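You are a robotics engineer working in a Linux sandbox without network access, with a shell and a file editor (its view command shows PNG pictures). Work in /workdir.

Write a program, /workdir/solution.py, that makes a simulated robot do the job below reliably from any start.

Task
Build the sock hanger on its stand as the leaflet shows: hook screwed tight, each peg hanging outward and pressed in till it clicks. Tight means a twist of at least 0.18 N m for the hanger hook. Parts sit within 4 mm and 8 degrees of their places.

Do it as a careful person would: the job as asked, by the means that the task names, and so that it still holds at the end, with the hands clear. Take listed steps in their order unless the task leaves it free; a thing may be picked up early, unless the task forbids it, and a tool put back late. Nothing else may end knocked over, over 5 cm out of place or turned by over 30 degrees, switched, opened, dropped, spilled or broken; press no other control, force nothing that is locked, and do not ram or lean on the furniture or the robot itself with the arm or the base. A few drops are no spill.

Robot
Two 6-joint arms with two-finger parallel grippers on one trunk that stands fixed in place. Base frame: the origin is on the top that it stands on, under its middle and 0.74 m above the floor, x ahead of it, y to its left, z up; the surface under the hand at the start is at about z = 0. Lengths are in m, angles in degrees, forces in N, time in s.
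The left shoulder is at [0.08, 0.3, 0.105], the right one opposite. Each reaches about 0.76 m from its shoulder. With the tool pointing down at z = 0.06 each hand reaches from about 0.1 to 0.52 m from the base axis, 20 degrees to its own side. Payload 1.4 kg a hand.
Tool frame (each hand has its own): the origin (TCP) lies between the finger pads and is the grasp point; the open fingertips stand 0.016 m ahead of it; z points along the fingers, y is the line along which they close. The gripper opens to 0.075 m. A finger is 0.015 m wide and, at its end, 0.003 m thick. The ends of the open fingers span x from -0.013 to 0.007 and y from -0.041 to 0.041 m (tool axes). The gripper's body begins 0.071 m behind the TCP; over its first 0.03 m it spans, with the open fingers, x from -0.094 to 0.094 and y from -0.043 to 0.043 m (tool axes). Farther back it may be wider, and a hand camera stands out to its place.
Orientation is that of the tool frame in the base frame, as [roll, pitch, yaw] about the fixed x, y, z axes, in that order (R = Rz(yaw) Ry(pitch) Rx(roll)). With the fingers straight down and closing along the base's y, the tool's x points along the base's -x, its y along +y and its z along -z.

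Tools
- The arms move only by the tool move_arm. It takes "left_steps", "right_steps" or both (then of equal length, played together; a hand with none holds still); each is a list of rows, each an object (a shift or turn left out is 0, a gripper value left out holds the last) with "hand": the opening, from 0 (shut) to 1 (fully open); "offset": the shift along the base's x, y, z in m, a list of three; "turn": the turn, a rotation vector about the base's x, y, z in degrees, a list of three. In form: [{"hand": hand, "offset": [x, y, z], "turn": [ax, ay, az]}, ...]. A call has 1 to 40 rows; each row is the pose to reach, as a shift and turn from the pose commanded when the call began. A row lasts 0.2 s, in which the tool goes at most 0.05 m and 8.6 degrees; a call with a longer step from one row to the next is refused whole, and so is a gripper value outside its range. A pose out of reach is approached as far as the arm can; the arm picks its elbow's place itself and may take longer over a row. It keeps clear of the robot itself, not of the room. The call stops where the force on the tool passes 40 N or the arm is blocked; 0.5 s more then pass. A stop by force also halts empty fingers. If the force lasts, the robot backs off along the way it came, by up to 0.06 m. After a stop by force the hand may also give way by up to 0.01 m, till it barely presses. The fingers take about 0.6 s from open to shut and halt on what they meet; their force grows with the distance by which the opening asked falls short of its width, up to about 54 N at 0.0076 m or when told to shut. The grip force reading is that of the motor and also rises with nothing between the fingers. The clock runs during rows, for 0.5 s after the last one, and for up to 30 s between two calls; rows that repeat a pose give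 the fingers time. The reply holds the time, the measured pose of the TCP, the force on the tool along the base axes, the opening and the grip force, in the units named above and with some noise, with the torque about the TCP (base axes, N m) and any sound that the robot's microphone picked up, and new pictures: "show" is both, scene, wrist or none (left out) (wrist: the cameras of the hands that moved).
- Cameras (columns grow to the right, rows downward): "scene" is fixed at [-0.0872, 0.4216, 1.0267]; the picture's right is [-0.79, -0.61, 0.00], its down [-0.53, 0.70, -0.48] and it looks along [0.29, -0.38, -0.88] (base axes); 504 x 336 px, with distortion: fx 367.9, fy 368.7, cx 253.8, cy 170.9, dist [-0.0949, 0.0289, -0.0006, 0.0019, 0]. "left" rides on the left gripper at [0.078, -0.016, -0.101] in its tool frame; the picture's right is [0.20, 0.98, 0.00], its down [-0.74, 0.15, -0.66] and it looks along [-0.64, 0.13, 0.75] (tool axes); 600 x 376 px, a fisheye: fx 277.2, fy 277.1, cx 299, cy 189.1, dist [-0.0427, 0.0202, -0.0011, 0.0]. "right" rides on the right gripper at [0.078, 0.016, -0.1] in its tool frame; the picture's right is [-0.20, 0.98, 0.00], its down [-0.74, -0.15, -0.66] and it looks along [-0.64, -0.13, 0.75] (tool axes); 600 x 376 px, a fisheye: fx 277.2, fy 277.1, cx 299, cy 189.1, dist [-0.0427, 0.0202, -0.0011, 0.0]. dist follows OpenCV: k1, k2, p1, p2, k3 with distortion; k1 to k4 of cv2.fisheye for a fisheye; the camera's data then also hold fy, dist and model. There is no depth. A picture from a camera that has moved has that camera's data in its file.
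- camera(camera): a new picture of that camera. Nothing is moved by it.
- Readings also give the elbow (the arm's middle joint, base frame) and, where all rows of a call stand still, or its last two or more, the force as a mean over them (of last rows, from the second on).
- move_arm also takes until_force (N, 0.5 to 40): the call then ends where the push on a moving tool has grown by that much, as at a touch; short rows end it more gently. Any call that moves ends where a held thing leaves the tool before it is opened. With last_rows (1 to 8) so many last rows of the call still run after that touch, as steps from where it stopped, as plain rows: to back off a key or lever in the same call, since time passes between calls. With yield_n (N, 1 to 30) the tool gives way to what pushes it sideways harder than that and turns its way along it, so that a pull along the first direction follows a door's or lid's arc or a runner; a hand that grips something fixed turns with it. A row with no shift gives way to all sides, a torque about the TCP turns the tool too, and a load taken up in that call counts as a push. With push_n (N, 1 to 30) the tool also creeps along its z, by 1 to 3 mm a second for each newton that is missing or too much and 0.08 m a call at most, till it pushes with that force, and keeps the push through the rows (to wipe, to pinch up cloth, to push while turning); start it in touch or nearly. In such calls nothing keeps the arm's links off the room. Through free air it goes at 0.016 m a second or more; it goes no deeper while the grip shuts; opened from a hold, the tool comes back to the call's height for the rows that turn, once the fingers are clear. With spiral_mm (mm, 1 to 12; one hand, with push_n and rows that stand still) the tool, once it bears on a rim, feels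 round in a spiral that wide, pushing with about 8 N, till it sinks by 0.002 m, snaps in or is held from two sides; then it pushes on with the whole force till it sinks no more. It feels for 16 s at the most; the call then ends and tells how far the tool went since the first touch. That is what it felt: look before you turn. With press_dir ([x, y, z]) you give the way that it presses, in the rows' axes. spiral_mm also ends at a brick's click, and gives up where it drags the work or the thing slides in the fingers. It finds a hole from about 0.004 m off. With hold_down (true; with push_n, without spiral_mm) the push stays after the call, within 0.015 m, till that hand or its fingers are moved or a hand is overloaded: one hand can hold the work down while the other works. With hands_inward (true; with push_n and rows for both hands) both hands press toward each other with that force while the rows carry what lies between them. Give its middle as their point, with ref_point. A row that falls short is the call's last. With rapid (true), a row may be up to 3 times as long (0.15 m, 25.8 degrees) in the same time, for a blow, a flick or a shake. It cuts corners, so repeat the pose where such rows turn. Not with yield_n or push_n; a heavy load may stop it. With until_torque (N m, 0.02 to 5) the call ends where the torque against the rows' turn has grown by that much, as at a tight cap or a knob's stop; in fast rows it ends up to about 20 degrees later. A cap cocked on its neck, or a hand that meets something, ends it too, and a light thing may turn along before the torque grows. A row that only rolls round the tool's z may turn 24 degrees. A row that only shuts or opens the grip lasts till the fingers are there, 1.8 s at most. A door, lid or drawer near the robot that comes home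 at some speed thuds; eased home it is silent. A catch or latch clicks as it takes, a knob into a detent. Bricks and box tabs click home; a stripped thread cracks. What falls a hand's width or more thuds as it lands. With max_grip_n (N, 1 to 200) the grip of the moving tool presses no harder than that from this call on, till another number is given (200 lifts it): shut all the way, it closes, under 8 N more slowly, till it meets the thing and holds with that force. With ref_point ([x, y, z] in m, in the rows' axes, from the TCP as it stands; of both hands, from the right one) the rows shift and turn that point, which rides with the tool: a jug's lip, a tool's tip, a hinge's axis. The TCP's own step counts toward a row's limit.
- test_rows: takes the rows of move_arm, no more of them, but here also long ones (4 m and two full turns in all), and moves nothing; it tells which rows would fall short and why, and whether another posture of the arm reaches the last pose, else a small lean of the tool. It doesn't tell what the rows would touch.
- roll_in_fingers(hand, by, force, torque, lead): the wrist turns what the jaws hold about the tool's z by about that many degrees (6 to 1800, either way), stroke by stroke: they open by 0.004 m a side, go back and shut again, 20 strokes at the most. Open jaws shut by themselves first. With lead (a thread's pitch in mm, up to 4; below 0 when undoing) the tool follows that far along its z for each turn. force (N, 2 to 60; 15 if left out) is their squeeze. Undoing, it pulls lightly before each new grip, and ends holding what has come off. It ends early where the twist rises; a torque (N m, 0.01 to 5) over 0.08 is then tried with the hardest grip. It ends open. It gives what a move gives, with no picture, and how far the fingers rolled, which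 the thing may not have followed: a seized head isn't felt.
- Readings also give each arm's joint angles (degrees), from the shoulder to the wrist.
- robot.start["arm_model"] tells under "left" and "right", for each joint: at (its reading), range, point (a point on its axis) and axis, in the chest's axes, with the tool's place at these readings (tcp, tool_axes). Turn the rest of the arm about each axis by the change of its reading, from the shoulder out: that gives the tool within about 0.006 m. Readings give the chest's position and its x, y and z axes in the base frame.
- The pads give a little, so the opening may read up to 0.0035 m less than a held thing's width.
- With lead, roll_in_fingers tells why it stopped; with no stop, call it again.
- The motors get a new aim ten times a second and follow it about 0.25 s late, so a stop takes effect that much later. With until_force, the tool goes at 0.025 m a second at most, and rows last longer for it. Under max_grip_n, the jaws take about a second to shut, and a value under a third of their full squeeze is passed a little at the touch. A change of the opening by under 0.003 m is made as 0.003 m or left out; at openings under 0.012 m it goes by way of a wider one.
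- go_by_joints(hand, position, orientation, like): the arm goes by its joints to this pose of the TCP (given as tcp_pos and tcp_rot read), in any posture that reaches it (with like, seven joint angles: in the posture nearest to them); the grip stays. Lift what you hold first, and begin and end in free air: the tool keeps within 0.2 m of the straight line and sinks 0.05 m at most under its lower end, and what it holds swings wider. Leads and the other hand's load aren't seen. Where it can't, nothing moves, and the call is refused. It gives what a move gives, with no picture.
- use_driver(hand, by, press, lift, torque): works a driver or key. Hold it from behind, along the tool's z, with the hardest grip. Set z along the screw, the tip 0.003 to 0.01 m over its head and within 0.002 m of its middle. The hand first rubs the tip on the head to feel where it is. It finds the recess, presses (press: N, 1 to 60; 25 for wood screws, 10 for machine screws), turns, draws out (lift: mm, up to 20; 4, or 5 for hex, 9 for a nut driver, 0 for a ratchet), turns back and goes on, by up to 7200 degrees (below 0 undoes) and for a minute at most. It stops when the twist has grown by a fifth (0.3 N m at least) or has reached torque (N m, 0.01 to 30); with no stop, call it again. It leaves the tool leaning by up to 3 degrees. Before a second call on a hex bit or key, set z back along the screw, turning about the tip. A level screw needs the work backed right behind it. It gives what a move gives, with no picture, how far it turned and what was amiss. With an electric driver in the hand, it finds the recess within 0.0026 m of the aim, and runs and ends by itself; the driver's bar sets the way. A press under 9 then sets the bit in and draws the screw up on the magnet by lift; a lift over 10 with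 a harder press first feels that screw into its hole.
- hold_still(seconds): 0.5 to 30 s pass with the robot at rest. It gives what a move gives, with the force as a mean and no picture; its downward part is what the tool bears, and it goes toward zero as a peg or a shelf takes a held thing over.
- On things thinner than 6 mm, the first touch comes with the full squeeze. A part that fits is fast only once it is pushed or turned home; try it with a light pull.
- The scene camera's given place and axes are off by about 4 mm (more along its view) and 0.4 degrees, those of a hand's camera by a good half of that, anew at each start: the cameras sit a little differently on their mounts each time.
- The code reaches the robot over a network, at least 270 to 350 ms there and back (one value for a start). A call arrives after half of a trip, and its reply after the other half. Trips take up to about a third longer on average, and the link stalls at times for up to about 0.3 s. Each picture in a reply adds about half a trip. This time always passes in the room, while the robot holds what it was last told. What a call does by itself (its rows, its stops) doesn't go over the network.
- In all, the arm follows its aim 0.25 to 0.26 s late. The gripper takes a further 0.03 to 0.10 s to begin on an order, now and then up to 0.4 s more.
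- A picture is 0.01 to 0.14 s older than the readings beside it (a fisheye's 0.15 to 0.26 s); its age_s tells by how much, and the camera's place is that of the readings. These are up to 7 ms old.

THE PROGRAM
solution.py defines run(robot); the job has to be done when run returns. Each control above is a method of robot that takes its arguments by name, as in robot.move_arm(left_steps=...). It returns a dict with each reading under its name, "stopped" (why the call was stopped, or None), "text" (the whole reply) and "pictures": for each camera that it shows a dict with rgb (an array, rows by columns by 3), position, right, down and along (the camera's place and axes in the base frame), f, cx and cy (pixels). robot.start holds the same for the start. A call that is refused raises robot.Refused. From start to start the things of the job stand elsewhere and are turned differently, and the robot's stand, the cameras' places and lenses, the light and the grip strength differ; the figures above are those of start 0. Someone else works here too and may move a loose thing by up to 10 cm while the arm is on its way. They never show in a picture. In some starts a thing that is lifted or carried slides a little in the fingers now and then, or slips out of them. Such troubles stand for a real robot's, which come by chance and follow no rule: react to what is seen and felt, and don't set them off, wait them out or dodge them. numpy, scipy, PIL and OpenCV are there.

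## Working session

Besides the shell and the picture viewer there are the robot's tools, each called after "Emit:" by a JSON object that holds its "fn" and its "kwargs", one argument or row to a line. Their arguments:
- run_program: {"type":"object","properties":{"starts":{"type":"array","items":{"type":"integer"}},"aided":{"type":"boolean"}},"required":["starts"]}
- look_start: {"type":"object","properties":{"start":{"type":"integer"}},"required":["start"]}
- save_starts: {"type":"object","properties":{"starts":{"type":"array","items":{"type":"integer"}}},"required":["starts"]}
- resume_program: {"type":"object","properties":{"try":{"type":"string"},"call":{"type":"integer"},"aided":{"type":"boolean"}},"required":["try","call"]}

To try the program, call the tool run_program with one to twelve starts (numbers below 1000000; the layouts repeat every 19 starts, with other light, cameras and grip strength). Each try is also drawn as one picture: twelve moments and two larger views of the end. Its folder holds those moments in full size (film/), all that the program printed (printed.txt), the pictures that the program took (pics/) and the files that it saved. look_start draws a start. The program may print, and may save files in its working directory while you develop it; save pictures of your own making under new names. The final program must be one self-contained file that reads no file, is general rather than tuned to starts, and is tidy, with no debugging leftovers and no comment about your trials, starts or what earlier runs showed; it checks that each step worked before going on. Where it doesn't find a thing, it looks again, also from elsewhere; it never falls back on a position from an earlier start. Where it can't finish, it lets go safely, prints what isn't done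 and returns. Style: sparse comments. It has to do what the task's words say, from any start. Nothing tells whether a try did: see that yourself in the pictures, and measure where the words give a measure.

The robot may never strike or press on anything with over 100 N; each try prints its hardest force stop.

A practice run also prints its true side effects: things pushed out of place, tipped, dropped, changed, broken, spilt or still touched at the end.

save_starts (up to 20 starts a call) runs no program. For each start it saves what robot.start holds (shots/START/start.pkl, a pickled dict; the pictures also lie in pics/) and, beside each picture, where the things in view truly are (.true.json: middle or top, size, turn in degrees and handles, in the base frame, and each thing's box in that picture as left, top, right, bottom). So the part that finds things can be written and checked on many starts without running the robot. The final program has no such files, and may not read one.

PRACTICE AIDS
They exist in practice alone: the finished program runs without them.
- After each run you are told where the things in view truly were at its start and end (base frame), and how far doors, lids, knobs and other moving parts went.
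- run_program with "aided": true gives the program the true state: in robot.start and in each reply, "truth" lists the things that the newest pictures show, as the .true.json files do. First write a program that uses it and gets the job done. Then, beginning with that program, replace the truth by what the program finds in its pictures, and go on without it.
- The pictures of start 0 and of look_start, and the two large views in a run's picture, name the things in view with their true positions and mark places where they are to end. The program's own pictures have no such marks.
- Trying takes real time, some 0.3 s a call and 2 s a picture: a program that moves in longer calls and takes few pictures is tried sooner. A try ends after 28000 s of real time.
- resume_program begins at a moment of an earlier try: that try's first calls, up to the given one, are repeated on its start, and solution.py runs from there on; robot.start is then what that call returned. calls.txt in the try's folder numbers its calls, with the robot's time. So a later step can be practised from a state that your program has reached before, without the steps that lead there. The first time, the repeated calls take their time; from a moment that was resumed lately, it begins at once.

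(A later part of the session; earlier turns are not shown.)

```bash
cd /workdir && cat src/d_fit.py src/e_parts.py
```

```text
# ---------------------------------------------------------------- fitting shapes to pictures

RANDOM = np.random.default_rng(1)
UNITS = np.array([MM, MM, MM, DEG, DEG, DEG])


def doubt(*sigma):
    return np.diag((np.array(sigma, float) * UNITS) ** 2)


def carried(cov, source, target):
    """A doubt about a pose, given in the frame source, as it looks in the frame target."""
    M = inv(target) @ source
    R = M[:3, :3]
    A = np.block([[R, np.cross(M[:3, 3], R.T).T], [np.zeros((3, 3)), R]])
    return A @ cov @ A.T


class Body:
    """Shapes that move as one. T is in the base frame, or in the camera's if held; cov is its doubt at the pivot."""

    def __init__(self, shapes, T, cov=None, held=False, pivot=np.eye(4), weight=1.0):
        self.shapes = [(shapes, np.eye(4))] if isinstance(shapes, Shape) else list(shapes)
        self.T, self.prior, self.cov, self.pivot = T.copy(), T.copy(), cov, pivot
        self.held, self.weight = held, weight
        self.score, self.seen, self.left = 0.0, 0, cov

    def moved(self, d):
        return nudge(self.T @ self.pivot, d) @ inv(self.pivot)

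    def off(self):
        return between(self.prior @ self.pivot, self.T @ self.pivot)

    def placed(self, eye):
        T = self.T if self.held else inv(eye.T) @ self.T
        return [(s, T @ L) for s, L in self.shapes]


def edge_points(view, eye, bodies, blockers=()):
    """For each body and each of its shapes the visible samples: points, directions, pixels, normals, shape."""
    placed = [b.placed(eye) for b in list(bodies) + list(blockers)]
    everything = [p for group in placed for p in group]
    out = []
    for body, group in zip(bodies, placed):
        parts = []
        for (shape, L), here in zip(body.shapes, group):
            i, uv, normal = visible(view, shape, here[1], [p for p in everything if p is not here])
            if len(i):
                parts.append((apply(L, shape.P[i]), shape.along[i] @ L[:3, :3].T, uv, normal, shape))
        out.append(parts)
    return out


def batch_poses(D):
    T = np.tile(np.eye(4), (len(D), 1, 1))
    T[:, :3, :3], T[:, :3, 3] = Rotation.from_rotvec(D[:, 3:]).as_matrix(), D[:, :3]
    return T


def nearness(view, M, P, along, colour, width):
    """For each of the poses M (camera frame), how many of the samples lie on like edges of the picture."""
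    Rt = M[:, :3, :3].transpose(0, 2, 1).astype(np.float32)
    X = P.astype(np.float32) @ Rt + M[:, None, :3, 3].astype(np.float32)
    uv = view.project(X)
    t = view.project(X + 1e-3 * along.astype(np.float32) @ Rt) - uv
    layer = np.rint(np.arctan2(t[..., 0], -t[..., 1]) * 8 / math.pi).astype(int) % 8
    u = np.clip(np.rint(uv[..., 0]), 0, view.w - 1).astype(int)
    v = np.clip(np.rint(uv[..., 1]), 0, view.h - 1).astype(int)
    d = view.edge_distance(colour)[layer * view.h + v, u]
    return np.where(view.free[v, u] > 0, 1 / (1 + (d / width) ** 2), 0.35).sum(1)


def search(view, eye, bodies, free, blockers=(), cov=None, count=250, rounds=9, blur=6.0):
    """Moves one body, or the eye, within its doubt to where the shapes' edges lie on the picture's."""
    cov = free.cov if cov is None else cov
    spread, stiff = np.linalg.cholesky(cov), inv(cov)
    use = [b for b in bodies if b is free or (free is eye and not b.held)]
    rest = [b for b in bodies if b not in use] + list(blockers)
    score = 0.0
    for k in range(rounds):
        if k % 3 == 0:
            found = [(b, p) for b, parts in zip(use, edge_points(view, eye, use, rest)) for p in parts]
            total = sum(len(p[0]) for _, p in found)
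            if total < 8:
                return 0.0
            stride = 1 + total // 260
            found = [(b, p[0][::stride], p[1][::stride], p[4].colour) for b, p in found]
        D = RANDOM.standard_normal((count * (3 if k == 0 else 1), 6)) @ spread.T
        D[0] = 0
        trial = free.T @ free.pivot @ batch_poses(D) @ inv(free.pivot)
        width = blur * (1.3 / blur) ** (k / (rounds - 1))
        gain, n = 0.0, 0
        for body, P, along, colour in found:
            M = inv(trial) @ body.T if free is eye else trial if body.held else inv(eye.T) @ trial
            gain, n = gain + body.weight * nearness(view, M, P, along, colour, width), n + body.weight * len(P)
        away = free.off() + D
        best = np.argsort(0.003 * ((away @ stiff) * away).sum(1) - gain / n)[:max(8, count // 20)]
        free.T, score = trial[best[0]], gain[best[0]] / n
        E = D[best] - D[best[0]]
        spread = np.linalg.cholesky(0.55 * E.T @ E / len(E) + 0.2 * spread @ spread.T + 1e-14 * np.eye(6))
    return score


def refine(view, eye, bodies, blockers=(), reaches=(4, 3, 2)):
    """Least squares on the edges, for the eye and every body that has a doubt. Sets their score, seen and left."""
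    free = [b for b in [eye] + list(bodies) if b.cov is not None]
    slot = {id(b): slice(6 * k, 6 * k + 6) for k, b in enumerate(free)}
    stiff = block_diag(*[inv(b.cov) for b in free])
    for reach in reaches:
        groups = []
        for body, parts in zip(bodies, edge_points(view, eye, bodies, blockers)):
            body.score, body.seen = 0.0, sum(len(p[0]) for p in parts)
            if parts:
                peaks = [view.edge_peaks(p[2], p[3], reach, p[4].colour) for p in parts]
                groups.append([body] + [np.vstack([p[j] for p in parts]) for j in (0, 2, 3)]
                              + [np.vstack([p[j] for p in peaks]) for j in (0, 1)])
        for width in np.geomspace(0.7 * reach, max(0.7, 0.25 * reach), 4):
            H, g = stiff, -stiff @ np.concatenate([b.off() for b in free])
            for body, P, uv0, normal, offset, strength in groups:
                M = body.T if body.held else inv(eye.T) @ body.T
                X = apply(M, P)
                uv = view.project(X)
                r = offset - ((uv - uv0) * normal).sum(1)[:, None]
                w = strength / (1 + (r / width) ** 2) ** 2
                pick = np.argmax(w, axis=1)[:, None]
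                r, w, s = (np.take_along_axis(a, pick, 1)[:, 0] for a in (r, w, strength))
                body.score = float(np.mean(np.minimum(1, 2.5 * s) / (1 + (r / 0.9) ** 4)))
                slope = np.stack([((view.project(X + e) - uv) * normal).sum(1) for e in 1e-6 * np.eye(3)], 1) / 1e-6
                J = np.zeros((len(X), len(stiff)))
                for b, F, sign in ((body, M @ body.pivot, 1), (eye, eye.pivot, -1)):
                    if b.cov is not None and not (b is eye and body.held):
                        local = slope @ F[:3, :3]
                        J[:, slot[id(b)]] = sign * np.c_[local, np.cross(apply(inv(F), X), local)]
                w = w * body.weight * np.minimum(1, (0.16 / norm(X, axis=1)) ** 2)
                H, g = H + J.T @ (J * w[:, None]), g + J.T @ (w * r)
            step = np.linalg.solve(H, g)
            for b in free:
                b.T = b.moved(step[slot[id(b)]])
    cov = inv(H)
    for b in free:
        b.left = cov[slot[id(b)], slot[id(b)]]
    return sum(b.score * b.seen for b in bodies) / max(sum(b.seen for b in bodies), 1)


# ---------------------------------------------------------------- the parts, as measured (mm)

SIDEWAYS = pose(R=rot((math.pi / 2, 0, 0)))


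def arm_shape():
    """Origin under the round hole, x toward the head."""
    s = Shape("teal")
    s.prism(rect(-7.5, 82, -5.85, 5.85), 0, 11.6)
    s.prism(rect(82, 99.1, -8.6, 8.6), 0, 14.5)
    s.prism(square(3.5, 90.5), 0, 14.5, edges="t", hole=True)
    s.prism(circle(2.85, 10), 0, 11.6, edges="t", hole=True)
    return s.done()


def hub_shape():
    """Origin under the foot, x toward a pin."""
    s = Shape("blue")
    s.cylinder(14, 0, 14, edges="")
    s.cylinder(44.8, 14, 20, 64)
    s.cylinder(20, 20, 31.8, 40)
    s.cylinder(7.04, 31.8, 48.8, 16)
    s.cylinder(3.9, 48.8, 61, 12, edges="s")
    s.cylinder(3, 61, 62, 12, edges="t")
    for k in range(8):
        s.prism([[24.9, -3], [41.9, -10], [41.9, 10], [24.9, 3]], 20, 31.2, T=flat(0, 0, 0, (k + 0.5) * 45 * DEG))
        s.cylinder(1.3, 20, 28.9, 8, at=(30, 0), T=flat(0, 0, 0, k * 45 * DEG), edges="t")
    return s.done()


def cover_shape():
    s = Shape("blue")
    s.cylinder(44.8, 0, 3.8, 64)
    s.cylinder(13.7, 3.8, 18.3, 32)
    s.prism(circle(7.5, 20), 0, 18.3, edges="t", hole=True)
    return s.done()


def hook_shape():
    """Origin under the cap, the ring in the x-z plane."""
    s = Shape("white")
    s.cylinder(13.05, 0, 13.8, 12)
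    s.loft([np.c_[circle(r, 12), np.full(12, z)] for r, z in ((13.05, 13.8), (4, 21))], edges=False)
    ring = [(23.5 * math.cos(a), 0, 62.5 + 23.5 * math.sin(a)) for a in np.linspace(-40, 200, 9) * DEG]
    s.wire(4, [(0, 0, 21), (0, 0, 32)] + ring)
    return s.done()


def peg_shape():
    """Origin on the pin's axis under the block, x toward the clip."""
    s = Shape("yellow", 1.5)
    s.prism([[-6.9, 0], [12.8, 0], [12.05, 7.2], [-6.9, 7.2]], -5.88, 5.88, T=SIDEWAYS)
    s.prism(square(2.76), -10, 0)
    leg = np.array([[14.9, -18.7], [19.9, -18.7], [14.55, 15.4], [11.15, 15.4]])
    s.prism(leg, -5.83, 5.83, T=SIDEWAYS)
    s.prism(([42, 0] + leg * [-1, 1])[::-1], -5.83, 5.83, T=SIDEWAYS)
    s.prism([[14.1, -52], [27.9, -52], [27.1, -18.7], [14.9, -18.7]], -5.83, 5.83, T=SIDEWAYS)
    return s.done()


def stand_shape():
    s = Shape(None, 3.0)
    s.prism(square(69.9), 0, 12.6)
    s.prism(square(30), 12.6, 83.8)
    s.prism(square(15.7), 0, 83.8, edges="t", hole=True)
    outer, inner = (circle(r, 32, phase=-2.7 * DEG) for r in (94.4, 80.1))
    s.prism(outer, 80, 89.7, smooth=True, solid=False)
    s.prism(inner, 80, 89.7, edges="tb", hole=True)
    for i in range(32):
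        s.prism([inner[i - 1], outer[i - 1], outer[i], inner[i]], 80, 89.7, edges="")
    for k in range(4):
        s.prism(rect(30, 82, -8.9, 8.9), 68.2, 79.5, T=flat(0, 0, 0, k * 90 * DEG))
    return s.done()


def rack_shape():
    """Origin under the pin of the first peg, x as the pegs face."""
    s = Shape(None, 3.0)
    s.prism(rect(4.7, 109.1, -17, 250), 0, 7.7)
    for x in (0, 72):
        s.prism(rect(x + 7.1, x + 34.9, -14.7, 165.1), 7.7, 27.1)
    return s.done()


def leaflet_shape():
    s, lean, front = Shape(None, 8.0), pose(R=rot((0, 28 * DEG, 0))), (-1, 0, 0)
    s.prism(rect(0, 1, -211, 211), 0, 300, T=lean)
    for y in (-102, 0, 102):
        s.edge((0, y, 15), (0, y, 260), front, front, T=lean, count=16)
    s.edge((0, -195, 140), (0, 195, 140), front, front, T=lean, count=24)
    s.prism([[1, 0], [200, 0], [141, 264]], -211, 211, T=SIDEWAYS, edges="")
    return s.done()


def finger_shape(side):
    """In the tool's axes, with the gripping face at y = 0."""
    s = Shape(None, 1.5)
    s.loft([[(near, side * back, z), (near, side * thick, z), (far, side * thin, z), (far, 0, z)]
            for z, near, far, back, thick, thin in
            ((14.8, 7, -5, 0, 2.7, 2.7), (-12.75, 7, -26.6, 0.66, 7.3, 2.7), (-50, 7, -45, 3.1, 22.8, 7.3))])
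    return s.done()


def box_shape(*boxes):
    s = Shape(None, 4.0)
    for x0, x1, y0, y1, z0, z1 in boxes:
        s.prism(rect(x0, x1, y0, y1), z0, z1)
    return s.done()


ARM, HUB, COVER, HOOK, PEG = arm_shape(), hub_shape(), cover_shape(), hook_shape(), peg_shape()
STAND, RACK, LEAFLET = stand_shape(), rack_shape(), leaflet_shape()
PEGS_IN_RACK = [shift(0.072 * row, 0.05 * k, 0.0602) for row in range(2) for k in range(4)]
HOOK_ON_RACK = shift(0.057, 0.230, 0.008)
FINGERS = {side: finger_shape(side) for side in (1, -1)}
FINGER_BASES = {side: box_shape((-65, 7, *sorted((0, side * 23)), -62, -48), (-90, 7, *sorted((0, side * 23)), -72, -56))
                for side in (1, -1)}
WRIST = box_shape((-92, 7, -45, 45, -100, -62), (-78, -10, -34, 34, -220, -100))
CAMERA = box_shape((-15, 15, -15, 15, -26, 2))
CAMERA_ROD = box_shape((-15, 85, -22, 22, -128, -108))
LINK = box_shape((-40, 300, -38, 38, -38, 38))
ROOM = box_shape((-30, 30, -30, 30, 0, 140))
POST = box_shape((-50, 50, -50, 50, 0, 150), (-40, 40, -105, 105, 0, 8))
MAST = box_shape((-45, 45, -45, 45, 0, 60), (-35, 35, -35, 35, 60, 600))
```

```bash
cd /workdir && cat src/f_chain.py src/g_hand.py src/h_kinds.py
```

```text
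# ---------------------------------------------------------------- an arm's joints

def angle_about(axis, a, b):
    return math.atan2(axis @ np.cross(a, b), a @ b - (a @ axis) * (b @ axis))


class Chain:
    """A turning base, three pitch joints and two crossing wrist joints."""

    def __init__(self, model, chest):
        self.use = use = [i for i, (lo, hi) in enumerate(model["range"]) if hi > lo]
        self.at = np.array(model["at"])[use] * DEG
        self.lo, self.hi = np.array(model["range"])[use].T * DEG
        self.point = np.array(model["point"])[use] + chest
        self.axis = np.array(model["axis"])[use]
        self.axis /= norm(self.axis, axis=1)[:, None]
        self.home = pose(np.array(model["tcp"]) + chest, square_up(np.array(model["tool_axes"]).T))
        self.wrist = self.point[5] + self.axis[5] * (self.axis[5] @ (self.point[4] - self.point[5]))
        self.base = self.point[0]
        bend = angle_about(self.axis[1], *np.diff(self.point[1:4], axis=0))
        self.lo[2] = max(self.lo[2], self.at[2] - bend + 16 * DEG)

    def frames(self, q):
        """The tool's pose, and each joint's place and axis."""
        M, points, axes = np.eye(4), [], []
        for p, a, turn in zip(self.point, self.axis, q - self.at):
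            points.append(apply(M, p))
            axes.append(M[:3, :3] @ a)
            R = rot(a * turn)
            M = M @ pose(p - R @ p, R)
        return M @ self.home, np.array(points), np.array(axes)

    def tool(self, q):
        return self.frames(q)[0]

    def wrist_at(self, T):
        return apply(T @ inv(self.home), self.wrist)

    def solve(self, T):
        """Joint angles for a pose, within their ranges or not; None if it is too far away."""
        p, a, n = self.point, self.axis, self.axis[1]
        M = T @ inv(self.home)
        first = angle_about(a[0], self.wrist - p[0], apply(M, self.wrist) - p[0])
        back = rot(-a[0] * first)
        R, wrist = back @ M[:3, :3], p[0] + back @ (apply(M, self.wrist) - p[0])
        roll = R @ a[5]
        pitch = angle_about(n, a[5], roll)
        P = rot(n * pitch)
        fifth = angle_about(a[4], a[5], P.T @ roll)
        sixth = angle_about(a[5], a[4], (P @ rot(a[4] * fifth)).T @ R @ a[4])
        upper, fore, span = p[2] - p[1], p[3] - p[2], wrist + P @ (p[3] - self.wrist) - p[1]
        bend = (span @ span - upper @ upper - fore @ fore) / (2 * norm(upper) * norm(fore))
        if not -0.99 < bend < 1.15:
            return None
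        now = angle_about(n, upper, fore)
        third = math.copysign(math.acos(min(bend, 0.99)), now) - now
        second = angle_about(n, upper + rot(n * third) @ fore, span)
        q = self.at + [first, second, third, pitch - second - third, fifth, sixth]
        middle = (self.lo + self.hi) / 2
        return middle + wrap(q - middle)

    def room(self, q):
        """How far the joints are from the nearest end of their ranges."""
        return -math.pi if q is None else float(min((q - self.lo).min(), (self.hi - q).min()))


# ---------------------------------------------------------------- a hand: where it truly is, and moving it

STROKE = 0.075
TRIM = np.array([3, 3, 4, 0.8, 0.8, 0.8]) * UNITS
BASE, JOINT, TOOL, SAG, LASH, LOCAL = (slice(6 * k, 6 * k + 6) for k in range(6))
LOCAL_DOUBT = doubt(0.7, 0.7, 0.7, 0.25, 0.25, 0.25)


class Trouble(Exception):
    """A step went wrong in a way that trying again may mend."""


class Lost(Trouble):
    """A part is not where it was thought to be."""

    def __init__(self, thing, why):
        super().__init__(f"the {thing.kind.name} {why}")
        self.thing = thing


class Hand:
    """The readings are some millimetres and degrees off; a Kalman filter learns that error from the pictures."""

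    def __init__(self, robot, name):
        self.robot, self.name = robot, name
        self.chain = Chain(robot.start["arm_model"][name], np.array(robot.start["chest position"]))
        self.error = np.zeros(36)
        self.cov = block_diag(doubt(8, 8, 5, 1.5, 1.5, 1.5), np.eye(6) * (1.5 * DEG) ** 2, doubt(3, 3, 3, 1, 1, 1),
                              np.diag(np.array([0.01, 0.15, 0.2, 0.7, 0.7, 0.7]) * DEG) ** 2,
                              np.eye(6) * (0.2 * DEG) ** 2, LOCAL_DOUBT)
        self.lash, self.trim, self.read, self.thing = np.zeros(6), np.zeros(6), None, None
        self.note(robot.start)
        self.sent, self.asked, self.drift = self.read.copy(), self.opening, 0.5
        self.mount = inv(self.read) @ View(robot.start["pictures"][name]).T
        self.mount_cov = doubt(2, 2, 3, 0.2, 0.2, 0.2)

    def note(self, reply):
        def get(key):
            return np.array(reply[f"{self.name}_{key}"], float)

        read = pose(get("tcp_pos"), Rotation.from_euler("xyz", get("tcp_rot"), degrees=True).as_matrix())
        q = get("joint angles")[self.chain.use] * DEG
        if self.read is not None:
            self.lash = np.clip(self.lash + (q - self.q) / (0.3 * DEG), -1, 1)
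            step = between(self.read, read)
            keep = math.exp(-norm(step[:3]) / 0.15 - norm(step[3:]) / 0.7)
            self.error[LOCAL] *= keep
            self.cov[LOCAL] *= keep
            self.cov[:, LOCAL] *= keep
            self.cov[LOCAL, LOCAL] += (1 - keep ** 2) * LOCAL_DOUBT
        self.read, self.q, self.opening = read, q, float(get("grip_width"))
        self.force, self.torque, self.text = get("force"), get("torque"), reply["text"]

    def corrected(self, read, q, lash=0.0):
        T, points, axes = self.chain.frames(q)
        weights = np.array([[0, 0.65, 0.65, 0, 0, 0], [0, 0, 0.5, 0.5, 0, 0], [0, 0, 0, 0, 0.7, 0.7]]) * 9.8
        load = np.zeros(6)
        for w, last in zip(weights, (1, 2, 5)):
            arm = w @ points - w.sum() * points[:last + 1]
            load[:last + 1] += axes[:last + 1, 1] * arm[:, 0] - axes[:last + 1, 0] * arm[:, 1]
        e = self.error
        bent = self.chain.tool(q + e[JOINT] + e[SAG] * load + e[LASH] * lash)
        base = nudge(pose(self.chain.base), e[BASE]) @ pose(-self.chain.base)
        return nudge(base @ bent @ inv(T) @ read, e[TOOL] + e[LOCAL]), points, axes, load

    @property
    def T(self):
        return self.corrected(self.read, self.q, self.lash)[0]

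    def reach(self, T, rounds=4):
        """The reading and the joint angles at which the tool truly is at T; None, None if too far."""
        read = T
        for _ in range(rounds):
            q = self.chain.solve(read)
            if q is None:
                return None, None
            read = T @ inv(self.corrected(read, q, self.lash if rounds > 2 else 0.0)[0]) @ read
        return read, self.chain.solve(read)

    def room(self, T):
        rough = self.chain.room(self.chain.solve(T))
        return rough if not -12 * DEG < rough < 24 * DEG else self.chain.room(self.reach(T, 1)[1])

    def eye(self):
        """The camera as a body to fit, with the doubt that the filter has about it."""
        T, points, axes, load = self.corrected(self.read, self.q, self.lash)
        back = block_diag(T[:3, :3].T, T[:3, :3].T)
        J = back @ np.vstack([np.cross(axes, T[:3, 3] - points).T, axes.T])
        base = np.block([[np.eye(3), np.cross(np.eye(3), T[:3, 3] - self.chain.base).T], [np.zeros((3, 3)), np.eye(3)]])
        self.slope = np.hstack([back @ base, J, np.eye(6), J * load, J * self.lash, np.eye(6)])
        cov = self.slope @ self.cov @ self.slope.T + doubt(0.1, 0.1, 0.1, 0.04, 0.04, 0.04)
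        return Body([], T @ self.mount, cov, pivot=inv(self.mount))

    def learn(self, eye):
        gain = self.cov @ self.slope.T @ inv(eye.cov)
        self.error = self.error + gain @ eye.off()
        self.cov = self.cov - gain @ (eye.cov - eye.left) @ gain.T

    def fingers(self, opening):
        return [(shapes[side], shift(0, side * opening / 2, 0)) for shapes in (FINGERS, FINGER_BASES) for side in (1, -1)]

    def shapes(self, T, opening):
        own = self.fingers(opening) + [(WRIST, np.eye(4)), (CAMERA_ROD, np.eye(4)), (CAMERA, self.mount)]
        return [(s, T @ L) for s, L in own]

    def bones(self, q):
        """Points along the arm from its elbow to its gripper."""
        T, points, _ = self.chain.frames(q)
        joints = [points[2], points[3], self.chain.wrist_at(T), apply(T, (-0.04, 0, -0.1))]
        return np.vstack([np.linspace(a, b, n) for a, b, n in zip(joints, joints[1:], (8, 3, 3))])

    def links(self):
        _, points, axes = self.chain.frames(self.q)
        out = self.shapes(self.T, self.opening)
        for a, b in zip(points[1:3], points[2:4]):
            x = (b - a) / norm(b - a)
            out.append((LINK, pose(a, square_up(np.array([x, axes[1], np.cross(x, axes[1])]).T))))
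        return out

    def width(self):
        return max(self.opening, self.thing.grasp.width) if self.thing else self.opening

    def view(self, reply):
        view = View(reply["pictures"][self.name])
        own = self.fingers(self.width()) + [(WRIST, np.eye(4))]
        view.free[view.cover([(s, inv(self.mount) @ L) for s, L in own], 3)] = 0
        return view

    def find_fingers(self, reply):
        """Learns the camera's place on the gripper from the empty fingers in a picture."""
        view = View(reply["pictures"][self.name])
        view.free[280:] = 0
        eye = Body([], self.mount, self.mount_cov)
        fingers = [Body(self.fingers(self.opening)[:2], np.eye(4), weight=0.3)]
        search(view, eye, fingers, eye, count=150, blur=4)
        if refine(view, eye, fingers, reaches=(3, 2)) > 0.4:
            self.error[TOOL] += between(eye.T @ inv(self.mount), np.eye(4))
            self.mount, self.mount_cov = eye.T, eye.left + doubt(0.2, 0.2, 0.3, 0.01, 0.01, 0.01)

    def rows(self, poses, opening=None):
        rows = []
        for T in poses:
            row = {"offset": (T[:3, 3] - self.sent[:3, 3]).tolist(),
                   "turn": (rotvec(T[:3, :3] @ self.sent[:3, :3].T) / DEG).tolist()}
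            rows.append(row if opening is None else dict(row, hand=min(1.0, max(0.0, opening / STROKE))))
        return rows

    def send(self, poses, opening=None, picture=False, **options):
        """Commands poses (as readings). Returns the reply; after a stop the command is taken to be the reading."""
        poses = list(poses) + [poses[-1]] * (2 if picture else 0)
        for k in range(0, len(poses), 40):
            part, last = poses[k:k + 40], k + 40 >= len(poses)
            shown = {"show": "wrist"} if picture and last else {}
            reply = self.robot.move_arm(**{f"{self.name}_steps": self.rows(part, opening)}, **shown, **options)
            self.note(reply)
            self.asked = self.asked if opening is None else opening
            self.sent = part[-1]
            if reply["stopped"]:
                self.sent, self.trim, self.drift = self.read.copy(), np.zeros(6), 1.0
                break
        if self.thing and self.asked == 0 and self.opening < 0.4 * self.thing.grasp.width:
            raise Lost(self.let_go(), "slipped out of the fingers")
        return reply

    def take(self, thing, grasp, T):
        thing.T, thing.hand, thing.grasp, thing.racked, self.thing = T, self, grasp, False, thing

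    def let_go(self):
        thing = self.thing
        thing.T, thing.hand, self.thing = self.T @ thing.T, None, None
        return thing

    def steps(self, goal, step=0.03, turn=7 * DEG, start=None):
        start = self.sent if start is None else start
        d = between(start, goal)
        n = int(max(norm(d[:3]) / step, norm(d[3:]) / turn)) + 1
        return [blend(start, goal, (k + 1) / n) for k in range(n)]

    def command(self, T):
        """What to command for a true pose, allowing for how the arm has lately fallen short."""
        read, q = self.reach(T)
        if self.chain.room(q) < -0.5 * DEG:
            raise Trouble("a place is out of reach")
        return pose(read[:3, 3] + self.trim[:3], rot(self.trim[3:]) @ read[:3, :3])

    def go(self, T, step=0.02, touching=False, **options):
        """Straight to a true pose."""
        self.trim *= math.exp(-norm(self.miss(T)) / 0.05)
        reply = self.send(self.steps(self.command(T), step), **options)
        if not touching and not reply["stopped"]:
            short = np.r_[-self.miss(T), rotvec(T[:3, :3] @ self.T[:3, :3].T)]
            self.trim = np.clip(self.trim + 0.7 * short, -TRIM, TRIM)
        return reply

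    def wiggle(self, T, radius, point, twist=0.0, turns=3, **options):
        """Circles round a pose, first wider and then closer again, turning to and fro about a point of the tool."""
        poses, centre, start = [], pose(apply(T, point)), self.command(T) @ inv(T)
        for s in np.arange(1, 6 * turns + 1) / (6 * turns):
            size, a = math.sin(math.pi * s ** 1.5) ** 0.7 if s < 1 else 0.0, 2 * math.pi * turns * s
            move = flat(size * radius * math.cos(a), size * radius * math.sin(a), 0, size * twist * math.sin(1.5 * a))
            poses.append(start @ centre @ move @ inv(centre) @ T)
        return self.send(self.steps(poses[0]) + poses[1:], **options)

    def sweep(self, T, centre, angle, **options):
        """From a pose round an upright axis."""
        n = int(abs(angle) / (8.3 * DEG)) + 1
        turns = [pose(centre) @ flat(0, 0, 0, angle * k / n) @ pose(-centre) for k in range(1, n + 1)]
        poses = [self.sent]
        for M in turns:
            poses += self.steps(self.command(M @ T), turn=8.5 * DEG, start=poses[-1])
        return self.send(poses, **options)

    def miss(self, T, point=(0, 0, 0)):
        return apply(self.T, point) - apply(T, point)

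    def settle(self, T, within, point=(0, 0, 0), tries=5):
        """Goes on correcting till a point that rides with the tool is within so many millimetres."""
        for _ in range(tries):
            if norm(self.miss(T, point) / within) < MM and norm(between(self.T, T)[3:]) < 0.9 * DEG:
                return
            self.go(T)

    def grip(self, opening, **options):
        return self.send([self.sent] * 2, opening, **options)


# ---------------------------------------------------------------- kinds of part, and ways to hold them

class Grasp:
    """The tool's pose in a part's frame, from where the fingertips end (mm) and how the tool points (degrees)."""

    def __init__(self, tip, heading, tilt, width, cost=0.0, spare=7, frame=np.eye(4)):
        R = aim(heading * DEG, tilt * DEG)
        low = (6 if tilt >= 0 else -6) * R[2, 0]
        self.T = frame @ pose((np.array(tip) - R @ (1, 0, 15.5) - low * UP) * MM, R)
        self.width, self.open, self.cost = width * MM, (width + 2 * spare) * MM, cost
        self.name = (tuple(tip), heading, tilt)


class Kind:
    """hover: how far over its grasp a hand stops to look; lift: how far the part first goes straight up;
    entry: how far over its place it may first catch; tip: the point of it that has to find the way in;
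    proud: how far over its place it rests until it is screwed or pressed home."""

    def __init__(self, name, shape, count, hover, lift, entry, tip, grasps, period=2 * math.pi, proud=0.0):
        self.name, self.shape, self.count, self.period, self.proud = name, shape, count, period, proud
        self.hover, self.lift, self.entry, self.tip = hover, lift, entry, np.array(tip)
        self.grasps = sorted(grasps, key=lambda g: g.cost)
        self.rests = [pose((0, 0, -shape.box[0][2]))]

    def rested(self, T):
        """The nearest pose in which the part rests on the table."""
        rest = max(self.rests, key=lambda rest: rest[2, :3] @ T[2, :3])
        turned = flat(0, 0, 0, yaw_of(T @ inv(rest))) @ rest
        return shift(*(apply(T, self.shape.middle) - apply(turned, self.shape.middle))[:2], 0) @ turned


def lean_cost(tilt, best):
    return abs(tilt - best) / 20 + max(0, -tilt) / 20


def hook_grasp(quarter, tilt):
    """By the ring's faces for an even quarter, by its rim for an odd one."""
    x, y = rot(UP * quarter * math.pi / 2)[:2, 0] * 8
    z, width = ((68, 8), (55, 54.5))[quarter % 2]
    return Grasp((x, y, z), 90 * quarter, tilt, width, lean_cost(tilt, 40), 10.2)


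ARMS = Kind("arm", ARM, 8, 0.04, 0.022, 0.0112, (0.003, 0, 0), [
    Grasp((x, 0, 2), heading, tilt, 11.7, lean_cost(tilt, 20) + abs(x - 38) / 15 + heading / 400)
    for x in (38, 26, 56, 12, 70) for heading in (0, 180) for tilt in range(-20, 46, 10)])
HUBS = Kind("hub", HUB, 1, 0.05, 0.025, 0.0138, (0, 0, 0), [
    Grasp((0, 0, 33.5), heading, tilt, 14.1, lean_cost(tilt, 25), 10)
    for heading in range(0, 360, 15) for tilt in range(5, 46, 10)], 45 * DEG)
COVERS = Kind("cover", COVER, 1, 0.04, 0.025, 0.030, (0, 0, 0), [
    Grasp((0, 0, 5.5), heading, tilt, 27.4, lean_cost(tilt, 25), 10)
    for heading in range(0, 360, 15) for tilt in range(5, 46, 10)], 0.0)
HOOKS = Kind("hook", HOOK, 1, 0.045, 0.02, 0.012, (0, 0, 0), [
    hook_grasp(quarter, tilt) for quarter in range(4) for tilt in range(20, 56, 5)], proud=0.0082)
PEGS = Kind("peg", PEG, 8, 0.035, 0.026, 0.010, (0, 0, -0.01), [
    Grasp((x, 0, 1.5), heading, tilt, 11.7, x / 25 + lean_cost(tilt, 25), 6)
    for x in (3, 17) for heading in (0, 180) for tilt in range(-25, 76, 10)] + [
    Grasp((0, 0, 0), heading, tilt, 19.7, 1 + lean / 7 + lean_cost(tilt, 25), 6, pose((0.021, 0, z), rot((0, -lean * DEG, 0))))
    for lean, z in ((0, 0.0085), (7, 0.0095)) for heading in (90, 270) for tilt in range(-25, 76, 10)], proud=0.004)
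KINDS = (HUBS, COVERS, ARMS, HOOKS, PEGS)
```

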